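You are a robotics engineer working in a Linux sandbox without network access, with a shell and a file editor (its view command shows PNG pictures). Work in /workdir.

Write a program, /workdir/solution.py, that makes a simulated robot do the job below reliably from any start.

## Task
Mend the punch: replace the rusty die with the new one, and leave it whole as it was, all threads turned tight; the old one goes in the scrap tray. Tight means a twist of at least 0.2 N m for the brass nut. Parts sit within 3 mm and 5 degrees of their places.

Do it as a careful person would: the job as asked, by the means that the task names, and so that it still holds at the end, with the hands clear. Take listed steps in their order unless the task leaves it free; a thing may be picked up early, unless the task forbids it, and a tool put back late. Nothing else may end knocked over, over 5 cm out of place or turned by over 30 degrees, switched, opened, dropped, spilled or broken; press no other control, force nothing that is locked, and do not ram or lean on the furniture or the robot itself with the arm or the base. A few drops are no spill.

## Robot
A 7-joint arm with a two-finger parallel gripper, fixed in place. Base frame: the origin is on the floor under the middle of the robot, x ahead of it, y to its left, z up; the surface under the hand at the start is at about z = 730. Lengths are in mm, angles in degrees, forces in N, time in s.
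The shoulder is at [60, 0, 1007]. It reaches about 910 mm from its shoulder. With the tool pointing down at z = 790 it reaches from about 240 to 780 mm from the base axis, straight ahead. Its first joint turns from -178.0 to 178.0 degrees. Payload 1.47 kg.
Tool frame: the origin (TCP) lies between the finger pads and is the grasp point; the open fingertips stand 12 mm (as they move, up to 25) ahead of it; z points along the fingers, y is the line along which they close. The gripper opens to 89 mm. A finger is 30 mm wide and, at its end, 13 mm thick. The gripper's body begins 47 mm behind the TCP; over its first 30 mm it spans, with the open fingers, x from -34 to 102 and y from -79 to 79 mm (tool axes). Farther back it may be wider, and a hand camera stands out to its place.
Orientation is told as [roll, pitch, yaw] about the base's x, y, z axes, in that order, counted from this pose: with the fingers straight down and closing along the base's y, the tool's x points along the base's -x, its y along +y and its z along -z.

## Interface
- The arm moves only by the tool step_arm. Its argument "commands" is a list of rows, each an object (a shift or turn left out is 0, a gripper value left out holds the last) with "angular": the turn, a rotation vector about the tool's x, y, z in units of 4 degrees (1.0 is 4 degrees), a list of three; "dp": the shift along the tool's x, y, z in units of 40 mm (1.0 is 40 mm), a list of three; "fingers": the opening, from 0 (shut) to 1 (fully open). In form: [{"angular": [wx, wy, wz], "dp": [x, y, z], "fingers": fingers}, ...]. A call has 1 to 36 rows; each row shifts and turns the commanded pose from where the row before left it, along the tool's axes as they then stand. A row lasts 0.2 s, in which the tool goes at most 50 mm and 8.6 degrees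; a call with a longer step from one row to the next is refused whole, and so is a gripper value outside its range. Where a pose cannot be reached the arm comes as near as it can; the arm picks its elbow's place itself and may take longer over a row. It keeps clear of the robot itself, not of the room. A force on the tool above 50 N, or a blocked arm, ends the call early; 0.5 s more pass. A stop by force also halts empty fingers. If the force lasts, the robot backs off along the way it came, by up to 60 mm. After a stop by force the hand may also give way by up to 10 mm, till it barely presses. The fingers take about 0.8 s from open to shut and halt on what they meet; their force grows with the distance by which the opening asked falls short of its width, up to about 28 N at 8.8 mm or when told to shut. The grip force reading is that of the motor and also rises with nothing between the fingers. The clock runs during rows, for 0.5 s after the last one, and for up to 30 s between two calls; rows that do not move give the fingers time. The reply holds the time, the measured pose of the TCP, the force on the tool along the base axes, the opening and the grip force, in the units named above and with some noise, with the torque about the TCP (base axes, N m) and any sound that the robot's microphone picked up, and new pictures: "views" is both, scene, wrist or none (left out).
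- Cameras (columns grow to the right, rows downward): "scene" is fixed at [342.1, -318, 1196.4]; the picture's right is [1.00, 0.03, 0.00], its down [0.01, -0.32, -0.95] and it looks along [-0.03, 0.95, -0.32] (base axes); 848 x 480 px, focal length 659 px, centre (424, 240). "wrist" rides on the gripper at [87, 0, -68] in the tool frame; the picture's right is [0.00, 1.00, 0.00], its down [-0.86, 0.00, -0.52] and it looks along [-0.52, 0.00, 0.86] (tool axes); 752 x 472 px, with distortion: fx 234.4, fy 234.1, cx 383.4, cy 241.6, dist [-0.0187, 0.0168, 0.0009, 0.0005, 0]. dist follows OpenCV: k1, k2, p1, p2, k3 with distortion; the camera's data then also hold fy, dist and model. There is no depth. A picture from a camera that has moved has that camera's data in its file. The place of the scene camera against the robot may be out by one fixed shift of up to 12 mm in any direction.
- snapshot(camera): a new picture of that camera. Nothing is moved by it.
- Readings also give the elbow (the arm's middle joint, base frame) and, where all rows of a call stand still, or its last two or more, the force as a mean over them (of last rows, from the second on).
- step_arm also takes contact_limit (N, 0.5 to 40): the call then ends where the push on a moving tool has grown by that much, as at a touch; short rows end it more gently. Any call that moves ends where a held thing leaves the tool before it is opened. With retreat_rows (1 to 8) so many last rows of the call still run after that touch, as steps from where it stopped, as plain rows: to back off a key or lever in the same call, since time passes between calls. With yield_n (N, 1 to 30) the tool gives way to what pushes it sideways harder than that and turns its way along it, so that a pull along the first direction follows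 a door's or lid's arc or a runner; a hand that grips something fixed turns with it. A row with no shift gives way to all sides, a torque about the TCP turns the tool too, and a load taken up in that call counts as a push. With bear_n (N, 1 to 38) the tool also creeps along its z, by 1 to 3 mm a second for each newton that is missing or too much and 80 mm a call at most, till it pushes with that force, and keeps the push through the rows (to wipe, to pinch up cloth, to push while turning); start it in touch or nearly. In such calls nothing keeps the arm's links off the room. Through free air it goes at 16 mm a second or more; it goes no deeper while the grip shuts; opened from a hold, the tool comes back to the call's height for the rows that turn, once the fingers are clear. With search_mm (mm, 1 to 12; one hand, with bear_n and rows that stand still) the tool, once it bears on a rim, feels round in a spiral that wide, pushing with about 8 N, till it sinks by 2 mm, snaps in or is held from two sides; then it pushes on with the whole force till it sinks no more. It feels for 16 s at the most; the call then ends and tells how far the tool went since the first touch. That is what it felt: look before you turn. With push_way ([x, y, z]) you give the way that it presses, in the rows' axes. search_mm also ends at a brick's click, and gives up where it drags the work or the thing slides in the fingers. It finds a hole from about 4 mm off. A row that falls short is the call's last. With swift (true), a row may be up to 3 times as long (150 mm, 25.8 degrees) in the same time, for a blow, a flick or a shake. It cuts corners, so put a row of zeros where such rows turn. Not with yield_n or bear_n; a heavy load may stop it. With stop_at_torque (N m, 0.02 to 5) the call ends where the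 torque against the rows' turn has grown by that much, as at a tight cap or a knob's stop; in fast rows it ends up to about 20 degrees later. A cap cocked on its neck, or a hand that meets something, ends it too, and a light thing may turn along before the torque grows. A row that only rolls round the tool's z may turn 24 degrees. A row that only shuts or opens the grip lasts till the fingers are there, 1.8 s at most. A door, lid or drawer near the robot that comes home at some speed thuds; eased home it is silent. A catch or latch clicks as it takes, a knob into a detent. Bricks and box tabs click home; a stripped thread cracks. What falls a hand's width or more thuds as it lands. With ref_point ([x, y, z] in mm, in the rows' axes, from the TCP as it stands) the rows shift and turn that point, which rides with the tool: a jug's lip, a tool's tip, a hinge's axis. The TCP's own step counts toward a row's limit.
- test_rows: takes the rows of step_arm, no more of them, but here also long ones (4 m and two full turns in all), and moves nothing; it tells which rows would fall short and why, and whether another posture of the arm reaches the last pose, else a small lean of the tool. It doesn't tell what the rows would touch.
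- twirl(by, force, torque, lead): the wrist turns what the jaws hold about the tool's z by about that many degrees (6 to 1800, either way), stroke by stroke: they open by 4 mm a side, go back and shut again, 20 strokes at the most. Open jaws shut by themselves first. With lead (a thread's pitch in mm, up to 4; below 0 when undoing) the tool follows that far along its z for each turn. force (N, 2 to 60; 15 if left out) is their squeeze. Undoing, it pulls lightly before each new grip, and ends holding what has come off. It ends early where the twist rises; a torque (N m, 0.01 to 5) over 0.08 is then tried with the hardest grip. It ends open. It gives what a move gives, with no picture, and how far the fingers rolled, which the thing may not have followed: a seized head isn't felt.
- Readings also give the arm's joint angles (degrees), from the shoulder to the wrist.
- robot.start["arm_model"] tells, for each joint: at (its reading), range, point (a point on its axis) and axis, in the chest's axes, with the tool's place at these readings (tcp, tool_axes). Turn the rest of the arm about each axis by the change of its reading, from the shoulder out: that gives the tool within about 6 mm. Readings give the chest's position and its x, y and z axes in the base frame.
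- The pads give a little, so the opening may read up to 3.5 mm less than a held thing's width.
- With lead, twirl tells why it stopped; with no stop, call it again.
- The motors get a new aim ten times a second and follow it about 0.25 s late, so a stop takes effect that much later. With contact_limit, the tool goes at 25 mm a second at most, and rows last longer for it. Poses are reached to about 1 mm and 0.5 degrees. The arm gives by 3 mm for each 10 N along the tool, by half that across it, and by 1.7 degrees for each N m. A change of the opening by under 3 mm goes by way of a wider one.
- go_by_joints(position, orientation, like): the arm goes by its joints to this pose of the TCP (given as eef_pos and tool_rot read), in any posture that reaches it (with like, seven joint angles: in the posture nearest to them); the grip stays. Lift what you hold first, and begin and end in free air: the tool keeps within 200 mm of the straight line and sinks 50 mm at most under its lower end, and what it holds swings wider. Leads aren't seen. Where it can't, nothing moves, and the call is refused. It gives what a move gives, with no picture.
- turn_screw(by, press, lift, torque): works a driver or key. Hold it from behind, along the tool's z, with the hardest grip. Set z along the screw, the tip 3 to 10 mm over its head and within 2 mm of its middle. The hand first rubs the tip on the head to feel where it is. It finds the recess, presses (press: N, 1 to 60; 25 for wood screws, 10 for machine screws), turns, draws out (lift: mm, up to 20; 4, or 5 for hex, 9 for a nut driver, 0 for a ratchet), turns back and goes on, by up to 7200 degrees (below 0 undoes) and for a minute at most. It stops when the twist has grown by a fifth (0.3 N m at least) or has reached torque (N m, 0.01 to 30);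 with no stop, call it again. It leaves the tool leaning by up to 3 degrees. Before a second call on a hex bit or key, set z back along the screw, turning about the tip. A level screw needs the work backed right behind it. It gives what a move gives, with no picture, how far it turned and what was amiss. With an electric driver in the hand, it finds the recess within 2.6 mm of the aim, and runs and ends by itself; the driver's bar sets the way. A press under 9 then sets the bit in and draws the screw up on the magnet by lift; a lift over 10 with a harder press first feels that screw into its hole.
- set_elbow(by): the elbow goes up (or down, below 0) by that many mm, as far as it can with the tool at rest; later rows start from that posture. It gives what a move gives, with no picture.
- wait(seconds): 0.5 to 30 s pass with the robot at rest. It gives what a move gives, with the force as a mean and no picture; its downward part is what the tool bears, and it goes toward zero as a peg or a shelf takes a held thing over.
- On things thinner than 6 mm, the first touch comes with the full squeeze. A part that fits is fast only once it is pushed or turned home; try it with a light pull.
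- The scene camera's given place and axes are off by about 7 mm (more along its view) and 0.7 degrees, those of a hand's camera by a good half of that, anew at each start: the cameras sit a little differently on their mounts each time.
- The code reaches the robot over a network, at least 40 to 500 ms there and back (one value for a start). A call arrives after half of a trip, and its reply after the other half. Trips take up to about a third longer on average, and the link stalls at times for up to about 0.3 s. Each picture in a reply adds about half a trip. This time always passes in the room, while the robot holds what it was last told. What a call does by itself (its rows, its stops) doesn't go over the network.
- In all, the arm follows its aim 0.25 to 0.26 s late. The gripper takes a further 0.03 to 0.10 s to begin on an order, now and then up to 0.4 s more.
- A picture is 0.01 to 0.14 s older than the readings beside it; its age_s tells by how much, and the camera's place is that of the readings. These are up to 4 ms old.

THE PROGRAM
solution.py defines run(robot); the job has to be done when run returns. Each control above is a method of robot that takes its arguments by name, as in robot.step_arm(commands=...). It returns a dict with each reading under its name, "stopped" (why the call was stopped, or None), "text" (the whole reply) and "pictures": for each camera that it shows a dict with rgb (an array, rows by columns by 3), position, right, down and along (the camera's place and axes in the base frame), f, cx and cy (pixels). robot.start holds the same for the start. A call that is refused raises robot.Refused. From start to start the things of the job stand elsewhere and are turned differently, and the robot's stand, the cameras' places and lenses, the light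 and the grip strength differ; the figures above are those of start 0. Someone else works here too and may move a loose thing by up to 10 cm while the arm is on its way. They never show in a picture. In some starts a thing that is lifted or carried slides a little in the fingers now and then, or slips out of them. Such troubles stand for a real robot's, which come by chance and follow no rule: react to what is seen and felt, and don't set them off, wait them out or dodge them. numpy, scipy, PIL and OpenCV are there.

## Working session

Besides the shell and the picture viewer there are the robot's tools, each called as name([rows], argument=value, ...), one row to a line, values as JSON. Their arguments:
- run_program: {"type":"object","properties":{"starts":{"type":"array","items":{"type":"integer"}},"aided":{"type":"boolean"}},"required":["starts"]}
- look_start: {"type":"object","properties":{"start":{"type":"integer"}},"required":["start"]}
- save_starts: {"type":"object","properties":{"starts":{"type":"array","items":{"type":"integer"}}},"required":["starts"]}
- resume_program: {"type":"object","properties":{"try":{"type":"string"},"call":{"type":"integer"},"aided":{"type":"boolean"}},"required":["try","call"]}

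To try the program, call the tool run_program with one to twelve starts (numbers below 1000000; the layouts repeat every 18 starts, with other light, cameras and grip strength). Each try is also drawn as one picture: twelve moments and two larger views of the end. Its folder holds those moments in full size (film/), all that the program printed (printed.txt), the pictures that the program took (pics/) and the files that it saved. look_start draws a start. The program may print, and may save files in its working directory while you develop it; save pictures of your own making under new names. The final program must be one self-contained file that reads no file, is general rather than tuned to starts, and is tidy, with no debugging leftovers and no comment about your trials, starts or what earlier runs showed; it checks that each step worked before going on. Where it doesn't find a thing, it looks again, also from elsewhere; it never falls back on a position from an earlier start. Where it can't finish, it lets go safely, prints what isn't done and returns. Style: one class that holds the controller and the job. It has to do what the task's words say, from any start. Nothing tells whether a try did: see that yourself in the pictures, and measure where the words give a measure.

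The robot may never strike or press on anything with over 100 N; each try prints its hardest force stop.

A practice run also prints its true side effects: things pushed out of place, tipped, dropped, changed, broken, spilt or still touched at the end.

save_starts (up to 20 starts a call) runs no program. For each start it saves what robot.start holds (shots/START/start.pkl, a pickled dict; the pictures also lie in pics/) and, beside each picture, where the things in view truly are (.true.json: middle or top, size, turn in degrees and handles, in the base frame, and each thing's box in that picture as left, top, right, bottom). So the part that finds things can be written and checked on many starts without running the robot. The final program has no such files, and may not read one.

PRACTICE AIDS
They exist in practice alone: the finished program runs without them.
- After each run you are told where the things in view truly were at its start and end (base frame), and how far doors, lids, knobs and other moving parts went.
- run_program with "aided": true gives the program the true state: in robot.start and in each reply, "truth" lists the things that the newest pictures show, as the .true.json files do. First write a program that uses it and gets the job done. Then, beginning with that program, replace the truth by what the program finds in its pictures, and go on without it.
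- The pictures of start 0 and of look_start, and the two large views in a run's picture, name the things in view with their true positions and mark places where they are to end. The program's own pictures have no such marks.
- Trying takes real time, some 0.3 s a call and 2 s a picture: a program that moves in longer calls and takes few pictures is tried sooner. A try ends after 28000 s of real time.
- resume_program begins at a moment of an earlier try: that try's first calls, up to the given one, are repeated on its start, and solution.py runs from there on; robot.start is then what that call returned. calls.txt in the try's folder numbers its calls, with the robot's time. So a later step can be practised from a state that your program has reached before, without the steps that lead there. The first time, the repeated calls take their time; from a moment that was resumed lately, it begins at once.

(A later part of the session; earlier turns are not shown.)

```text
snap 3 high [('die', [461.0, 437.0, 739.0], -70.0, 0), ('stripper', [198.0, 537.0, 777.0], -45.0, 0), ('punch he', [198.0, 537.0, 795.0], -45.0, 0), ('brass nu', [163.0, 573.0, 803.0], -45.0, 0), ('brass nu', [233.0, 502.0, 803.0], -45.0, 0), ('rusty di', [198.0, 537.0, 761.0], -45.0, 0)]
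snap 4 low [('die', [461.0, 437.0, 739.0], -70.0, 0), ('stripper', [198.0, 537.0, 777.0], -45.0, 0), ('punch he', [198.0, 537.0, 795.0], -45.0, 0), ('brass nu', [163.0, 573.0, 803.0], -45.0, 0), ('brass nu', [233.0, 502.0, 803.0], -45.0, 0), ('rusty di', [198.0, 537.0, 761.0], -45.0, 0)]
snap 5 low [('die', [461.0, 437.0, 739.0], -70.0, 0), ('stripper', [198.0, 537.0, 777.0], -45.0, 0), ('punch he', [198.0, 537.0, 795.0], -45.0, 0), ('brass nu', [163.0, 573.0, 803.0], -45.0, 0), ('brass nu', [233.0, 502.0, 803.0], -45.0, 0), ('rusty di', [198.0, 537.0, 761.0], -45.0, 0)]
snap 6 low [('die', [461.0, 437.0, 739.0], -70.0, 0), ('stripper', [198.0, 537.0, 777.0], -45.0, 0), ('punch he', [198.0, 537.0, 795.0], -45.0, 0), ('brass nu', [163.0, 573.0, 803.0], -45.0, 0), ('brass nu', [233.0, 502.0, 803.0], -45.0, 0), ('rusty di', [198.0, 537.0, 761.0], -45.0, 0)]
snap 7 high [('die', [461.0, 437.0, 739.0], -70.0, 0), ('stripper', [198.0, 537.0, 777.0], -45.0, 0), ('punch he', [198.0, 537.0, 795.0], -45.0, 0), ('brass nu', [163.0, 573.0, 803.0], -45.0, 0), ('brass nu', [233.0, 502.0, 803.0], -45.0, 0), ('rusty di', [198.0, 537.0, 761.0], -45.0, 0)]
snap 8 die [('die', [461.0, 437.0, 739.0], -70.0, 0), ('stripper', [198.0, 537.0, 777.0], -45.0, 0), ('punch he', [198.0, 537.0, 795.0], -45.0, 0), ('brass nu', [163.0, 573.0, 803.0], -45.0, 0), ('brass nu', [233.0, 502.0, 803.0], -45.0, 0), ('rusty di', [198.0, 537.0, 761.0], -45.0, 0)]
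snap 9 die [('die', [461.0, 437.0, 739.0], -70.0, 0), ('stripper', [198.0, 537.0, 777.0], -45.0, 0), ('punch he', [198.0, 537.0, 795.0], -45.0, 0), ('brass nu', [163.0, 573.0, 803.0], -45.0, 0), ('brass nu', [233.0, 502.0, 803.0], -45.0, 0), ('rusty di', [198.0, 537.0, 761.0], -45.0, 0)]

start 7: the program ran to its end; ended at 28 s after 18 calls; force stops 0; side effects: none; picture: runs/021_start7/film.png
truly, at the start (base frame, mm): die middle [378.0, 385.0, 739.0], turned -40.0 degrees; stripper pad middle [163.0, 502.0, 777.0], turned -45.0 degrees; punch head middle [163.0, 502.0, 795.0], turned -45.0 degrees; brass nut middle [127.0, 537.0, 803.0], turned -45.0 degrees; brass nut middle [198.0, 467.0, 803.0], turned -45.0 degrees; rusty die middle [163.0, 502.0, 761.0], turned -45.0 degrees; scrap tray top [64.0, 757.0, 734.0], turned -45.0 degrees
truly, at the end (base frame, mm): die middle [378.0, 385.0, 739.0], turned -40.0 degrees; stripper pad middle [163.0, 502.0, 777.0], turned -45.0 degrees; punch head middle [163.0, 502.0, 795.0], turned -45.0 degrees; brass nut middle [127.0, 537.0, 803.0], turned -45.0 degrees; brass nut middle [198.0, 467.0, 803.0], turned -45.0 degrees; rusty die middle [163.0, 502.0, 761.0], turned -45.0 degrees; scrap tray top [64.0, 757.0, 734.0], turned -45.0 degrees; leaflet middle [377.0, 744.0, 863.0], turned -41.0 degrees
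snap 2 first [('die', [378.0, 385.0, 739.0], -40.0, 0), ('stripper', [163.0, 502.0, 777.0], -45.0, 0), ('punch he', [163.0, 502.0, 795.0], -45.0, 0), ('brass nu', [127.0, 537.0, 803.0], -45.0, 0), ('brass nu', [198.0, 467.0, 803.0], -45.0, 0), ('rusty di', [163.0, 502.0, 761.0], -45.0, 0)]
snap 3 high [('die', [378.0, 385.0, 739.0], -40.0, 0), ('stripper', [163.0, 502.0, 777.0], -45.0, 0), ('punch he', [163.0, 502.0, 795.0], -45.0, 0), ('brass nu', [127.0, 537.0, 803.0], -45.0, 0), ('brass nu', [198.0, 467.0, 803.0], -45.0, 0), ('rusty di', [163.0, 502.0, 761.0], -45.0, 0)]
snap 4 low [('die', [378.0, 385.0, 739.0], -40.0, 0), ('stripper', [163.0, 502.0, 777.0], -45.0, 0), ('punch he', [163.0, 502.0, 795.0], -45.0, 0), ('brass nu', [127.0, 537.0, 803.0], -45.0, 0), ('brass nu', [198.0, 467.0, 803.0], -45.0, 0), ('rusty di', [163.0, 502.0, 761.0], -45.0, 0)]
snap 5 low [('die', [378.0, 385.0, 739.0], -40.0, 0), ('stripper', [163.0, 502.0, 777.0], -45.0, 0), ('punch he', [163.0, 502.0, 795.0], -45.0, 0), ('brass nu', [127.0, 537.0, 803.0], -45.0, 0), ('brass nu', [198.0, 467.0, 803.0], -45.0, 0), ('rusty di', [163.0, 502.0, 761.0], -45.0, 0)]
snap 6 low [('die', [378.0, 385.0, 739.0], -40.0, 0), ('stripper', [163.0, 502.0, 777.0], -45.0, 0), ('punch he', [163.0, 502.0, 795.0], -45.0, 0), ('brass nu', [127.0, 537.0, 803.0], -45.0, 0), ('brass nu', [198.0, 467.0, 803.0], -45.0, 0), ('rusty di', [163.0, 502.0, 761.0], -45.0, 0)]
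snap 7 high [('die', [378.0, 385.0, 739.0], -40.0, 0), ('stripper', [163.0, 502.0, 777.0], -45.0, 0), ('punch he', [163.0, 502.0, 795.0], -45.0, 0), ('brass nu', [127.0, 537.0, 803.0], -45.0, 0), ('brass nu', [198.0, 467.0, 803.0], -45.0, 0), ('rusty di', [163.0, 502.0, 761.0], -45.0, 0)]
snap 8 die [('die', [378.0, 385.0, 739.0], -40.0, 0), ('stripper', [163.0, 502.0, 777.0], -45.0, 0), ('punch he', [163.0, 502.0, 795.0], -45.0, 0), ('brass nu', [127.0, 537.0, 803.0], -45.0, 0), ('brass nu', [198.0, 467.0, 803.0], -45.0, 0), ('rusty di', [163.0, 502.0, 761.0], -45.0, 0)]
snap 9 die [('die', [378.0, 385.0, 739.0], -40.0, 0), ('stripper', [163.0, 502.0, 777.0], -45.0, 0), ('punch he', [163.0, 502.0, 795.0], -45.0, 0), ('brass nu', [127.0, 537.0, 803.0], -45.0, 0), ('brass nu', [198.0, 467.0, 803.0], -45.0, 0), ('rusty di', [163.0, 502.0, 761.0], -45.0, 0)]

start 8: the program ran to its end; ended at 24 s after 18 calls; force stops 0; side effects: none; picture: runs/021_start8/film.png
truly, at the start (base frame, mm): die middle [201.0, 321.0, 739.0], turned -84.0 degrees; stripper pad middle [233.0, 431.0, 777.0], turned -45.0 degrees; punch head middle [233.0, 431.0, 795.0], turned -45.0 degrees; brass nut middle [198.0, 467.0, 803.0], turned -45.0 degrees; brass nut middle [269.0, 396.0, 803.0], turned -45.0 degrees; rusty die middle [233.0, 431.0, 761.0], turned -45.0 degrees; scrap tray top [134.0, 686.0, 734.0], turned -45.0 degrees; scrap tray middle [134.0, 686.0, 745.0], turned -45.0 degrees
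truly, at the end (base frame, mm): die middle [201.0, 321.0, 739.0], turned -84.0 degrees; stripper pad middle [233.0, 431.0, 777.0], turned -45.0 degrees; punch head middle [233.0, 431.0, 795.0], turned -45.0 degrees; brass nut middle [198.0, 467.0, 803.0], turned -45.0 degrees; brass nut middle [269.0, 396.0, 803.0], turned -45.0 degrees; rusty die middle [233.0, 431.0, 761.0], turned -45.0 degrees; scrap tray top [134.0, 686.0, 734.0], turned -45.0 degrees; scrap tray middle [134.0, 686.0, 745.0], turned -45.0 degrees
snap 2 first [('die', [201.0, 321.0, 739.0], -84.0, 0), ('stripper', [233.0, 431.0, 777.0], -45.0, 0), ('punch he', [233.0, 431.0, 795.0], -45.0, 0), ('brass nu', [198.0, 467.0, 803.0], -45.0, 0), ('brass nu', [269.0, 396.0, 803.0], -45.0, 0), ('rusty di', [233.0, 431.0, 761.0], -45.0, 0)]
snap 3 high [('die', [201.0, 321.0, 739.0], -84.0, 0), ('stripper', [233.0, 431.0, 777.0], -45.0, 0), ('punch he', [233.0, 431.0, 795.0], -45.0, 0), ('brass nu', [198.0, 467.0, 803.0], -45.0, 0), ('brass nu', [269.0, 396.0, 803.0], -45.0, 0), ('rusty di', [233.0, 431.0, 761.0], -45.0, 0)]
snap 4 low [('die', [201.0, 321.0, 739.0], -84.0, 0), ('stripper', [233.0, 431.0, 777.0], -45.0, 0), ('punch he', [233.0, 431.0, 795.0], -45.0, 0), ('brass nu', [198.0, 467.0, 803.0], -45.0, 0), ('brass nu', [269.0, 396.0, 803.0], -45.0, 0), ('rusty di', [233.0, 431.0, 761.0], -45.0, 0)]
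snap 5 low [('die', [201.0, 321.0, 739.0], -84.0, 0), ('stripper', [233.0, 431.0, 777.0], -45.0, 0), ('punch he', [233.0, 431.0, 795.0], -45.0, 0), ('brass nu', [198.0, 467.0, 803.0], -45.0, 0), ('brass nu', [269.0, 396.0, 803.0], -45.0, 0), ('rusty di', [233.0, 431.0, 761.0], -45.0, 0)]
snap 6 low [('die', [201.0, 321.0, 739.0], -84.0, 0), ('stripper', [233.0, 431.0, 777.0], -45.0, 0), ('punch he', [233.0, 431.0, 795.0], -45.0, 0), ('brass nu', [198.0, 467.0, 803.0], -45.0, 0), ('brass nu', [269.0, 396.0, 803.0], -45.0, 0), ('rusty di', [233.0, 431.0, 761.0], -45.0, 0)]
snap 7 high [('die', [201.0, 321.0, 739.0], -84.0, 0), ('stripper', [233.0, 431.0, 777.0], -45.0, 0), ('punch he', [233.0, 431.0, 795.0], -45.0, 0), ('brass nu', [198.0, 467.0, 803.0], -45.0, 0), ('brass nu', [269.0, 396.0, 803.0], -45.0, 0), ('rusty di', [233.0, 431.0, 761.0], -45.0, 0)]
snap 8 die [('die', [201.0, 321.0, 739.0], -84.0, 0), ('stripper', [233.0, 431.0, 777.0], -45.0, 0), ('punch he', [233.0, 431.0, 795.0], -45.0, 0), ('brass nu', [198.0, 467.0, 803.0], -45.0, 0), ('brass nu', [269.0, 396.0, 803.0], -45.0, 0), ('rusty di', [233.0, 431.0, 761.0], -45.0, 0)]
snap 9 die [('die', [201.0, 321.0, 739.0], -84.0, 0), ('stripper', [233.0, 431.0, 777.0], -45.0, 0), ('punch he', [233.0, 431.0, 795.0], -45.0, 0), ('brass nu', [198.0, 467.0, 803.0], -45.0, 0), ('brass nu', [269.0, 396.0, 803.0], -45.0, 0), ('rusty di', [233.0, 431.0, 761.0], -45.0, 0)]

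start 9: the program ran to its end; ended at 34 s after 19 calls; force stops 0; side effects: none; picture: runs/021_start9/film.png
truly, at the start (base frame, mm): die middle [528.0, 102.0, 739.0], turned -151.0 degrees; stripper pad middle [420.0, 290.0, 777.0], turned -90.0 degrees; punch head middle [420.0, 290.0, 795.0], turned -90.0 degrees; brass nut middle [420.0, 340.0, 803.0], turned -90.0 degrees; brass nut middle [420.0, 240.0, 803.0], turned -90.0 degrees; rusty die middle [420.0, 290.0, 761.0], turned -90.0 degrees; scrap tray top [558.0, 238.0, 734.0], turned -174.0 degrees; scrap tray middle [558.0, 238.0, 745.0], turned -174.0 degrees; leaflet middle [775.0, 332.0, 863.0], turned -86.0 degrees
truly, at the end (base frame, mm): die middle [528.0, 102.0, 739.0], turned -151.0 degrees; stripper pad middle [420.0, 290.0, 777.0], turned -90.0 degrees; punch head middle [420.0, 290.0, 795.0], turned -90.0 degrees; brass nut middle [420.0, 340.0, 803.0], turned -90.0 degrees; brass nut middle [420.0, 240.0, 803.0], turned -90.0 degrees; rusty die middle [420.0, 290.0, 761.0], turned -90.0 degrees; scrap tray top [558.0, 238.0, 734.0], turned -174.0 degrees; scrap tray middle [558.0, 238.0, 745.0], turned -174.0 degrees; leaflet middle [775.0, 332.0, 863.0], turned -86.0 degrees
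snap 2 first [('die', [528.0, 102.0, 739.0], -151.0, 0), ('stripper', [420.0, 290.0, 777.0], -90.0, 0), ('punch he', [420.0, 290.0, 795.0], -90.0, 0), ('brass nu', [420.0, 340.0, 803.0], -90.0, 0), ('brass nu', [420.0, 240.0, 803.0], -90.0, 0), ('rusty di', [420.0, 290.0, 761.0], -90.0, 0)]
snap 3 high [('die', [528.0, 102.0, 739.0], -151.0, 0), ('stripper', [420.0, 290.0, 777.0], -90.0, 0), ('punch he', [420.0, 290.0, 795.0], -90.0, 0), ('brass nu', [420.0, 340.0, 803.0], -90.0, 0), ('brass nu', [420.0, 240.0, 803.0], -90.0, 0), ('rusty di', [420.0, 290.0, 761.0], -90.0, 0)]
snap 4 low [('die', [528.0, 102.0, 739.0], -151.0, 0), ('stripper', [420.0, 290.0, 777.0], -90.0, 0), ('punch he', [420.0, 290.0, 795.0], -90.0, 0), ('brass nu', [420.0, 340.0, 803.0], -90.0, 0), ('brass nu', [420.0, 240.0, 803.0], -90.0, 0), ('rusty di', [420.0, 290.0, 761.0], -90.0, 0)]
snap 5 low [('die', [528.0, 102.0, 739.0], -151.0, 0), ('stripper', [420.0, 290.0, 777.0], -90.0, 0), ('punch he', [420.0, 290.0, 795.0], -90.0, 0), ('brass nu', [420.0, 340.0, 803.0], -90.0, 0), ('brass nu', [420.0, 240.0, 803.0], -90.0, 0), ('rusty di', [420.0, 290.0, 761.0], -90.0, 0)]
snap 6 low [('die', [528.0, 102.0, 739.0], -151.0, 0), ('stripper', [420.0, 290.0, 777.0], -90.0, 0), ('punch he', [420.0, 290.0, 795.0], -90.0, 0), ('brass nu', [420.0, 340.0, 803.0], -90.0, 0), ('brass nu', [420.0, 240.0, 803.0], -90.0, 0), ('rusty di', [420.0, 290.0, 761.0], -90.0, 0)]
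snap 7 high [('die', [528.0, 102.0, 739.0], -151.0, 0), ('stripper', [420.0, 290.0, 777.0], -90.0, 0), ('punch he', [420.0, 290.0, 795.0], -90.0, 0), ('brass nu', [420.0, 340.0, 803.0], -90.0, 0), ('brass nu', [420.0, 240.0, 803.0], -90.0, 0), ('rusty di', [420.0, 290.0, 761.0], -90.0, 0)]
snap 8 die [('die', [528.0, 102.0, 739.0], -151.0, 0), ('stripper', [420.0, 290.0, 777.0], -90.0, 0), ('punch he', [420.0, 290.0, 795.0], -90.0, 0), ('brass nu', [420.0, 340.0, 803.0], -90.0, 0), ('brass nu', [420.0, 240.0, 803.0], -90.0, 0), ('rusty di', [420.0, 290.0, 761.0], -90.0, 0)]
snap 9 die [('die', [528.0, 102.0, 739.0], -151.0, 0), ('stripper', [420.0, 290.0, 777.0], -90.0, 0), ('punch he', [420.0, 290.0, 795.0], -90.0, 0), ('brass nu', [420.0, 340.0, 803.0], -90.0, 0), ('brass nu', [420.0, 240.0, 803.0], -90.0, 0), ('rusty di', [420.0, 290.0, 761.0], -90.0, 0)]

start 12: the program ran to its end; ended at 21 s after 18 calls; force stops 0; side effects: none; picture: runs/021_start12/film.png
truly, at the start (base frame, mm): die middle [286.0, 609.0, 739.0], turned 112.0 degrees; stripper pad middle [198.0, 467.0, 777.0], turned -45.0 degrees; punch head middle [198.0, 467.0, 795.0], turned -45.0 degrees; brass nut middle [163.0, 502.0, 803.0], turned -45.0 degrees; brass nut middle [233.0, 431.0, 803.0], turned -45.0 degrees; rusty die middle [198.0, 467.0, 761.0], turned -45.0 degrees; scrap tray top [99.0, 721.0, 734.0], turned -45.0 degrees
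truly, at the end (base frame, mm): die middle [286.0, 609.0, 739.0], turned 112.0 degrees; stripper pad middle [198.0, 467.0, 777.0], turned -45.0 degrees; punch head middle [198.0, 467.0, 795.0], turned -45.0 degrees; brass nut middle [163.0, 502.0, 803.0], turned -45.0 degrees; brass nut middle [233.0, 431.0, 803.0], turned -45.0 degrees; rusty die middle [198.0, 467.0, 761.0], turned -45.0 degrees; scrap tray top [99.0, 721.0, 734.0], turned -45.0 degrees; leaflet middle [420.0, 738.0, 863.0], turned -36.0 degrees; scrap tray middle [99.0, 721.0, 745.0], turned -45.0 degrees
snap 2 first [('die', [286.0, 609.0, 739.0], 112.0, 0), ('stripper', [198.0, 467.0, 777.0], -45.0, 0), ('punch he', [198.0, 467.0, 795.0], -45.0, 0), ('brass nu', [163.0, 502.0, 803.0], -45.0, 0), ('brass nu', [233.0, 431.0, 803.0], -45.0, 0), ('rusty di', [198.0, 467.0, 761.0], -45.0, 0)]
snap 3 high [('die', [286.0, 609.0, 739.0], 112.0, 0), ('stripper', [198.0, 467.0, 777.0], -45.0, 0), ('punch he', [198.0, 467.0, 795.0], -45.0, 0), ('brass nu', [163.0, 502.0, 803.0], -45.0, 0), ('brass nu', [233.0, 431.0, 803.0], -45.0, 0), ('rusty di', [198.0, 467.0, 761.0], -45.0, 0)]
snap 4 low [('die', [286.0, 609.0, 739.0], 112.0, 0), ('stripper', [198.0, 467.0, 777.0], -45.0, 0), ('punch he', [198.0, 467.0, 795.0], -45.0, 0), ('brass nu', [163.0, 502.0, 803.0], -45.0, 0), ('brass nu', [233.0, 431.0, 803.0], -45.0, 0), ('rusty di', [198.0, 467.0, 761.0], -45.0, 0)]
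snap 5 low [('die', [286.0, 609.0, 739.0], 112.0, 0), ('stripper', [198.0, 467.0, 777.0], -45.0, 0), ('punch he', [198.0, 467.0, 795.0], -45.0, 0), ('brass nu', [163.0, 502.0, 803.0], -45.0, 0), ('brass nu', [233.0, 431.0, 803.0], -45.0, 0), ('rusty di', [198.0, 467.0, 761.0], -45.0, 0)]
snap 6 low [('die', [286.0, 609.0, 739.0], 112.0, 0), ('stripper', [198.0, 467.0, 777.0], -45.0, 0), ('punch he', [198.0, 467.0, 795.0], -45.0, 0), ('brass nu', [163.0, 502.0, 803.0], -45.0, 0), ('brass nu', [233.0, 431.0, 803.0], -45.0, 0), ('rusty di', [198.0, 467.0, 761.0], -45.0, 0)]
snap 7 high [('die', [286.0, 609.0, 739.0], 112.0, 0), ('stripper', [198.0, 467.0, 777.0], -45.0, 0), ('punch he', [198.0, 467.0, 795.0], -45.0, 0), ('brass nu', [163.0, 502.0, 803.0], -45.0, 0), ('brass nu', [233.0, 431.0, 803.0], -45.0, 0), ('rusty di', [198.0, 467.0, 761.0], -45.0, 0)]
snap 8 die [('die', [286.0, 609.0, 739.0], 112.0, 0), ('stripper', [198.0, 467.0, 777.0], -45.0, 0), ('punch he', [198.0, 467.0, 795.0], -45.0, 0), ('brass nu', [163.0, 502.0, 803.0], -45.0, 0), ('brass nu', [233.0, 431.0, 803.0], -45.0, 0), ('rusty di', [198.0, 467.0, 761.0], -45.0, 0)]
snap 9 die [('die', [286.0, 609.0, 739.0], 112.0, 0), ('stripper', [198.0, 467.0, 777.0], -45.0, 0), ('punch he', [198.0, 467.0, 795.0], -45.0, 0), ('brass nu', [163.0, 502.0, 803.0], -45.0, 0), ('brass nu', [233.0, 431.0, 803.0], -45.0, 0), ('rusty di', [198.0, 467.0, 761.0], -45.0, 0)]

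start 13: the program ran to its end; ended at 21 s after 18 calls; force stops 0; side effects: none; picture: runs/021_start13/film.png
truly, at the start (base frame, mm): die middle [350.0, 172.0, 739.0], turned 73.0 degrees; stripper pad middle [269.0, 396.0, 777.0], turned -45.0 degrees; punch head middle [269.0, 396.0, 795.0], turned -45.0 degrees; brass nut middle [233.0, 431.0, 803.0], turned -45.0 degrees; brass nut middle [304.0, 361.0, 803.0], turned -45.0 degrees; rusty die middle [269.0, 396.0, 761.0], turned -45.0 degrees; scrap tray top [170.0, 651.0, 734.0], turned -45.0 degrees; scrap tray middle [170.0, 651.0, 745.0], turned -45.0 degrees
truly, at the end (base frame, mm): die middle [350.0, 172.0, 739.0], turned 73.0 degrees; stripper pad middle [269.0, 396.0, 777.0], turned -45.0 degrees; punch head middle [269.0, 396.0, 795.0], turned -45.0 degrees; brass nut middle [233.0, 431.0, 803.0], turned -45.0 degrees; brass nut middle [304.0, 361.0, 803.0], turned -45.0 degrees; rusty die middle [269.0, 396.0, 761.0], turned -45.0 degrees; scrap tray top [170.0, 651.0, 734.0], turned -45.0 degrees
snap 2 first [('die', [350.0, 172.0, 739.0], 73.0, 0), ('stripper', [269.0, 396.0, 777.0], -45.0, 0), ('punch he', [269.0, 396.0, 795.0], -45.0, 0), ('brass nu', [233.0, 431.0, 803.0], -45.0, 0), ('brass nu', [304.0, 361.0, 803.0], -45.0, 0), ('rusty di', [269.0, 396.0, 761.0], -45.0, 0)]
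snap 3 high [('die', [350.0, 172.0, 739.0], 73.0, 0), ('stripper', [269.0, 396.0, 777.0], -45.0, 0), ('punch he', [269.0, 396.0, 795.0], -45.0, 0), ('brass nu', [233.0, 431.0, 803.0], -45.0, 0), ('brass nu', [304.0, 361.0, 803.0], -45.0, 0), ('rusty di', [269.0, 396.0, 761.0], -45.0, 0)]
snap 4 low [('die', [350.0, 172.0, 739.0], 73.0, 0), ('stripper', [269.0, 396.0, 777.0], -45.0, 0), ('punch he', [269.0, 396.0, 795.0], -45.0, 0), ('brass nu', [233.0, 431.0, 803.0], -45.0, 0), ('brass nu', [304.0, 361.0, 803.0], -45.0, 0), ('rusty di', [269.0, 396.0, 761.0], -45.0, 0)]
snap 5 low [('die', [350.0, 172.0, 739.0], 73.0, 0), ('stripper', [269.0, 396.0, 777.0], -45.0, 0), ('punch he', [269.0, 396.0, 795.0], -45.0, 0), ('brass nu', [233.0, 431.0, 803.0], -45.0, 0), ('brass nu', [304.0, 361.0, 803.0], -45.0, 0), ('rusty di', [269.0, 396.0, 761.0], -45.0, 0)]
snap 6 low [('die', [350.0, 172.0, 739.0], 73.0, 0), ('stripper', [269.0, 396.0, 777.0], -45.0, 0), ('punch he', [269.0, 396.0, 795.0], -45.0, 0), ('brass nu', [233.0, 431.0, 803.0], -45.0, 0), ('brass nu', [304.0, 361.0, 803.0], -45.0, 0), ('rusty di', [269.0, 396.0, 761.0], -45.0, 0)]
snap 7 high [('die', [350.0, 172.0, 739.0], 73.0, 0), ('stripper', [269.0, 396.0, 777.0], -45.0, 0), ('punch he', [269.0, 396.0, 795.0], -45.0, 0), ('brass nu', [233.0, 431.0, 803.0], -45.0, 0), ('brass nu', [304.0, 361.0, 803.0], -45.0, 0), ('rusty di', [269.0, 396.0, 761.0], -45.0, 0)]
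snap 8 die [('die', [350.0, 172.0, 739.0], 73.0, 0), ('stripper', [269.0, 396.0, 777.0], -45.0, 0), ('punch he', [269.0, 396.0, 795.0], -45.0, 0), ('brass nu', [233.0, 431.0, 803.0], -45.0, 0), ('brass nu', [304.0, 361.0, 803.0], -45.0, 0), ('rusty di', [269.0, 396.0, 761.0], -45.0, 0)]
snap 9 die [('die', [350.0, 172.0, 739.0], 73.0, 0), ('stripper', [269.0, 396.0, 777.0], -45.0, 0), ('punch he', [269.0, 396.0, 795.0], -45.0, 0), ('brass nu', [233.0, 431.0, 803.0], -45.0, 0), ('brass nu', [304.0, 361.0, 803.0], -45.0, 0), ('rusty di', [269.0, 396.0, 761.0], -45.0, 0)]

start 15: the program ran to its end; ended at 28 s after 18 calls; force stops 0; side effects: none; picture: runs/021_start15/film.png
truly, at the start (base frame, mm): die middle [382.0, 280.0, 739.0], turned -155.0 degrees; stripper pad middle [233.0, 502.0, 777.0], turned -45.0 degrees; punch head middle [233.0, 502.0, 795.0], turned -45.0 degrees; brass nut middle [198.0, 537.0, 803.0], turned -45.0 degrees; brass nut middle [269.0, 467.0, 803.0], turned -45.0 degrees; rusty die middle [233.0, 502.0, 761.0], turned -45.0 degrees; scrap tray top [134.0, 757.0, 734.0], turned -45.0 degrees; leaflet middle [542.0, 706.0, 863.0], turned -40.0 degrees
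truly, at the end (base frame, mm): die middle [382.0, 280.0, 739.0], turned -155.0 degrees; stripper pad middle [233.0, 502.0, 777.0], turned -45.0 degrees; punch head middle [233.0, 502.0, 795.0], turned -45.0 degrees; brass nut middle [198.0, 537.0, 803.0], turned -45.0 degrees; brass nut middle [269.0, 467.0, 803.0], turned -45.0 degrees; rusty die middle [233.0, 502.0, 761.0], turned -45.0 degrees; scrap tray top [134.0, 757.0, 734.0], turned -45.0 degrees
snap 2 first [('die', [382.0, 280.0, 739.0], -155.0, 0), ('stripper', [233.0, 502.0, 777.0], -45.0, 0), ('punch he', [233.0, 502.0, 795.0], -45.0, 0), ('brass nu', [198.0, 537.0, 803.0], -45.0, 0), ('brass nu', [269.0, 467.0, 803.0], -45.0, 0), ('rusty di', [233.0, 502.0, 761.0], -45.0, 0)]
snap 3 high [('die', [382.0, 280.0, 739.0], -155.0, 0), ('stripper', [233.0, 502.0, 777.0], -45.0, 0), ('punch he', [233.0, 502.0, 795.0], -45.0, 0), ('brass nu', [198.0, 537.0, 803.0], -45.0, 0), ('brass nu', [269.0, 467.0, 803.0], -45.0, 0), ('rusty di', [233.0, 502.0, 761.0], -45.0, 0)]
snap 4 low [('die', [382.0, 280.0, 739.0], -155.0, 0), ('stripper', [233.0, 502.0, 777.0], -45.0, 0), ('punch he', [233.0, 502.0, 795.0], -45.0, 0), ('brass nu', [198.0, 537.0, 803.0], -45.0, 0), ('brass nu', [269.0, 467.0, 803.0], -45.0, 0), ('rusty di', [233.0, 502.0, 761.0], -45.0, 0)]
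snap 5 low [('die', [382.0, 280.0, 739.0], -155.0, 0), ('stripper', [233.0, 502.0, 777.0], -45.0, 0), ('punch he', [233.0, 502.0, 795.0], -45.0, 0), ('brass nu', [198.0, 537.0, 803.0], -45.0, 0), ('brass nu', [269.0, 467.0, 803.0], -45.0, 0), ('rusty di', [233.0, 502.0, 761.0], -45.0, 0)]
snap 6 low [('die', [382.0, 280.0, 739.0], -155.0, 0), ('stripper', [233.0, 502.0, 777.0], -45.0, 0), ('punch he', [233.0, 502.0, 795.0], -45.0, 0), ('brass nu', [198.0, 537.0, 803.0], -45.0, 0), ('brass nu', [269.0, 467.0, 803.0], -45.0, 0), ('rusty di', [233.0, 502.0, 761.0], -45.0, 0)]
snap 7 high [('die', [382.0, 280.0, 739.0], -155.0, 0), ('stripper', [233.0, 502.0, 777.0], -45.0, 0), ('punch he', [233.0, 502.0, 795.0], -45.0, 0), ('brass nu', [198.0, 537.0, 803.0], -45.0, 0), ('brass nu', [269.0, 467.0, 803.0], -45.0, 0), ('rusty di', [233.0, 502.0, 761.0], -45.0, 0)]
snap 8 die [('die', [382.0, 280.0, 739.0], -155.0, 0), ('stripper', [233.0, 502.0, 777.0], -45.0, 0), ('punch he', [233.0, 502.0, 795.0], -45.0, 0), ('brass nu', [198.0, 537.0, 803.0], -45.0, 0), ('brass nu', [269.0, 467.0, 803.0], -45.0, 0), ('rusty di', [233.0, 502.0, 761.0], -45.0, 0)]
snap 9 die [('die', [382.0, 280.0, 739.0], -155.0, 0), ('stripper', [233.0, 502.0, 777.0], -45.0, 0), ('punch he', [233.0, 502.0, 795.0], -45.0, 0), ('brass nu', [198.0, 537.0, 803.0], -45.0, 0), ('brass nu', [269.0, 467.0, 803.0], -45.0, 0), ('rusty di', [233.0, 502.0, 761.0], -45.0, 0)]

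start 16: the program ran to its end; ended at 26 s after 18 calls; force stops 0; side effects: none; picture: runs/021_start16/film.png
truly, at the start (base frame, mm): die middle [488.0, -33.0, 739.0], turned 80.0 degrees; stripper pad middle [420.0, 190.0, 777.0], turned -90.0 degrees; punch head middle [420.0, 190.0, 795.0], turned -90.0 degrees; brass nut middle [420.0, 240.0, 803.0], turned -90.0 degrees; brass nut middle [420.0, 140.0, 803.0], turned -90.0 degrees; rusty die middle [420.0, 190.0, 761.0], turned -90.0 degrees; scrap tray top [530.0, 440.0, 734.0], turned -90.0 degrees; scrap tray middle [530.0, 440.0, 745.0], turned -90.0 degrees; leaflet middle [651.0, 90.0, 863.0], turned -85.0 degrees
truly, at the end (base frame, mm): die middle [488.0, -33.0, 739.0], turned 80.0 degrees; stripper pad middle [420.0, 190.0, 777.0], turned -90.0 degrees; punch head middle [420.0, 190.0, 795.0], turned -90.0 degrees; brass nut middle [420.0, 240.0, 803.0], turned -90.0 degrees; brass nut middle [420.0, 140.0, 803.0], turned -90.0 degrees; rusty die middle [420.0, 190.0, 761.0], turned -90.0 degrees; scrap tray top [530.0, 440.0, 734.0], turned -90.0 degrees; leaflet middle [651.0, 90.0, 863.0], turned -85.0 degrees
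snap 2 first [('die', [488.0, -33.0, 739.0], 80.0, 0), ('stripper', [420.0, 190.0, 777.0], -90.0, 0), ('punch he', [420.0, 190.0, 795.0], -90.0, 0), ('brass nu', [420.0, 240.0, 803.0], -90.0, 0), ('brass nu', [420.0, 140.0, 803.0], -90.0, 0), ('rusty di', [420.0, 190.0, 761.0], -90.0, 0)]
snap 3 high [('die', [488.0, -33.0, 739.0], 80.0, 0), ('stripper', [420.0, 190.0, 777.0], -90.0, 0), ('punch he', [420.0, 190.0, 795.0], -90.0, 0), ('brass nu', [420.0, 240.0, 803.0], -90.0, 0), ('brass nu', [420.0, 140.0, 803.0], -90.0, 0), ('rusty di', [420.0, 190.0, 761.0], -90.0, 0)]
snap 4 low [('die', [488.0, -33.0, 739.0], 80.0, 0), ('stripper', [420.0, 190.0, 777.0], -90.0, 0), ('punch he', [420.0, 190.0, 795.0], -90.0, 0), ('brass nu', [420.0, 240.0, 803.0], -90.0, 0), ('brass nu', [420.0, 140.0, 803.0], -90.0, 0), ('rusty di', [420.0, 190.0, 761.0], -90.0, 0)]
snap 5 low [('die', [488.0, -33.0, 739.0], 80.0, 0), ('stripper', [420.0, 190.0, 777.0], -90.0, 0), ('punch he', [420.0, 190.0, 795.0], -90.0, 0), ('brass nu', [420.0, 240.0, 803.0], -90.0, 0), ('brass nu', [420.0, 140.0, 803.0], -90.0, 0), ('rusty di', [420.0, 190.0, 761.0], -90.0, 0)]
snap 6 low [('die', [488.0, -33.0, 739.0], 80.0, 0), ('stripper', [420.0, 190.0, 777.0], -90.0, 0), ('punch he', [420.0, 190.0, 795.0], -90.0, 0), ('brass nu', [420.0, 240.0, 803.0], -90.0, 0), ('brass nu', [420.0, 140.0, 803.0], -90.0, 0), ('rusty di', [420.0, 190.0, 761.0], -90.0, 0)]
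snap 7 high [('die', [488.0, -33.0, 739.0], 80.0, 0), ('stripper', [420.0, 190.0, 777.0], -90.0, 0), ('punch he', [420.0, 190.0, 795.0], -90.0, 0), ('brass nu', [420.0, 240.0, 803.0], -90.0, 0), ('brass nu', [420.0, 140.0, 803.0], -90.0, 0), ('rusty di', [420.0, 190.0, 761.0], -90.0, 0)]
snap 8 die [('die', [488.0, -33.0, 739.0], 80.0, 0), ('stripper', [420.0, 190.0, 777.0], -90.0, 0), ('punch he', [420.0, 190.0, 795.0], -90.0, 0), ('brass nu', [420.0, 240.0, 803.0], -90.0, 0), ('brass nu', [420.0, 140.0, 803.0], -90.0, 0), ('rusty di', [420.0, 190.0, 761.0], -90.0, 0)]
snap 9 die [('die', [488.0, -33.0, 739.0], 80.0, 0), ('stripper', [420.0, 190.0, 777.0], -90.0, 0), ('punch he', [420.0, 190.0, 795.0], -90.0, 0), ('brass nu', [420.0, 240.0, 803.0], -90.0, 0), ('brass nu', [420.0, 140.0, 803.0], -90.0, 0), ('rusty di', [420.0, 190.0, 761.0], -90.0, 0)]

start 17: the program ran to its end; ended at 23 s after 18 calls; force stops 0; side effects: none; picture: runs/021_start17/film.png
truly, at the start (base frame, mm): die middle [594.0, 463.0, 739.0], turned -118.0 degrees; stripper pad middle [269.0, 537.0, 777.0], turned -45.0 degrees; punch head middle [269.0, 537.0, 795.0], turned -45.0 degrees; brass nut middle [233.0, 573.0, 803.0], turned -45.0 degrees; brass nut middle [304.0, 502.0, 803.0], turned -45.0 degrees; rusty die middle [269.0, 537.0, 761.0], turned -45.0 degrees; scrap tray top [170.0, 792.0, 734.0], turned -45.0 degrees
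truly, at the end (base frame, mm): die middle [594.0, 463.0, 739.0], turned -118.0 degrees; stripper pad middle [269.0, 537.0, 777.0], turned -45.0 degrees; punch head middle [269.0, 537.0, 795.0], turned -45.0 degrees; brass nut middle [233.0, 573.0, 803.0], turned -45.0 degrees; brass nut middle [304.0, 502.0, 803.0], turned -45.0 degrees; rusty die middle [269.0, 537.0, 761.0], turned -45.0 degrees; scrap tray top [170.0, 792.0, 734.0], turned -45.0 degrees; leaflet middle [461.0, 815.0, 863.0], turned -30.0 degrees
snap 2 first [('die', [594.0, 463.0, 739.0], -118.0, 0), ('stripper', [269.0, 537.0, 777.0], -45.0, 0), ('punch he', [269.0, 537.0, 795.0], -45.0, 0), ('brass nu', [233.0, 573.0, 803.0], -45.0, 0), ('brass nu', [304.0, 502.0, 803.0], -45.0, 0), ('rusty di', [269.0, 537.0, 761.0], -45.0, 0)]
snap 3 high [('die', [594.0, 463.0, 739.0], -118.0, 0), ('stripper', [269.0, 537.0, 777.0], -45.0, 0), ('punch he', [269.0, 537.0, 795.0], -45.0, 0), ('brass nu', [233.0, 573.0, 803.0], -45.0, 0), ('brass nu', [304.0, 502.0, 803.0], -45.0, 0), ('rusty di', [269.0, 537.0, 761.0], -45.0, 0)]
snap 4 low [('die', [594.0, 463.0, 739.0], -118.0, 0), ('stripper', [269.0, 537.0, 777.0], -45.0, 0), ('punch he', [269.0, 537.0, 795.0], -45.0, 0), ('brass nu', [233.0, 573.0, 803.0], -45.0, 0), ('brass nu', [304.0, 502.0, 803.0], -45.0, 0), ('rusty di', [269.0, 537.0, 761.0], -45.0, 0)]
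snap 5 low [('die', [594.0, 463.0, 739.0], -118.0, 0), ('stripper', [269.0, 537.0, 777.0], -45.0, 0), ('punch he', [269.0, 537.0, 795.0], -45.0, 0), ('brass nu', [233.0, 573.0, 803.0], -45.0, 0), ('brass nu', [304.0, 502.0, 803.0], -45.0, 0), ('rusty di', [269.0, 537.0, 761.0], -45.0, 0)]
snap 6 low [('die', [594.0, 463.0, 739.0], -118.0, 0), ('stripper', [269.0, 537.0, 777.0], -45.0, 0), ('punch he', [269.0, 537.0, 795.0], -45.0, 0), ('brass nu', [233.0, 573.0, 803.0], -45.0, 0), ('brass nu', [304.0, 502.0, 803.0], -45.0, 0), ('rusty di', [269.0, 537.0, 761.0], -45.0, 0)]
snap 7 high [('die', [594.0, 463.0, 739.0], -118.0, 0), ('stripper', [269.0, 537.0, 777.0], -45.0, 0), ('punch he', [269.0, 537.0, 795.0], -45.0, 0), ('brass nu', [233.0, 573.0, 803.0], -45.0, 0), ('brass nu', [304.0, 502.0, 803.0], -45.0, 0), ('rusty di', [269.0, 537.0, 761.0], -45.0, 0)]
snap 8 die [('die', [594.0, 463.0, 739.0], -118.0, 0), ('stripper', [269.0, 537.0, 777.0], -45.0, 0), ('punch he', [269.0, 537.0, 795.0], -45.0, 0), ('brass nu', [233.0, 573.0, 803.0], -45.0, 0), ('brass nu', [304.0, 502.0, 803.0], -45.0, 0), ('rusty di', [269.0, 537.0, 761.0], -45.0, 0)]
snap 9 die [('die', [594.0, 463.0, 739.0], -118.0, 0), ('stripper', [269.0, 537.0, 777.0], -45.0, 0), ('punch he', [269.0, 537.0, 795.0], -45.0, 0), ('brass nu', [233.0, 573.0, 803.0], -45.0, 0), ('brass nu', [304.0, 502.0, 803.0], -45.0, 0), ('rusty di', [269.0, 537.0, 761.0], -45.0, 0)]
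```

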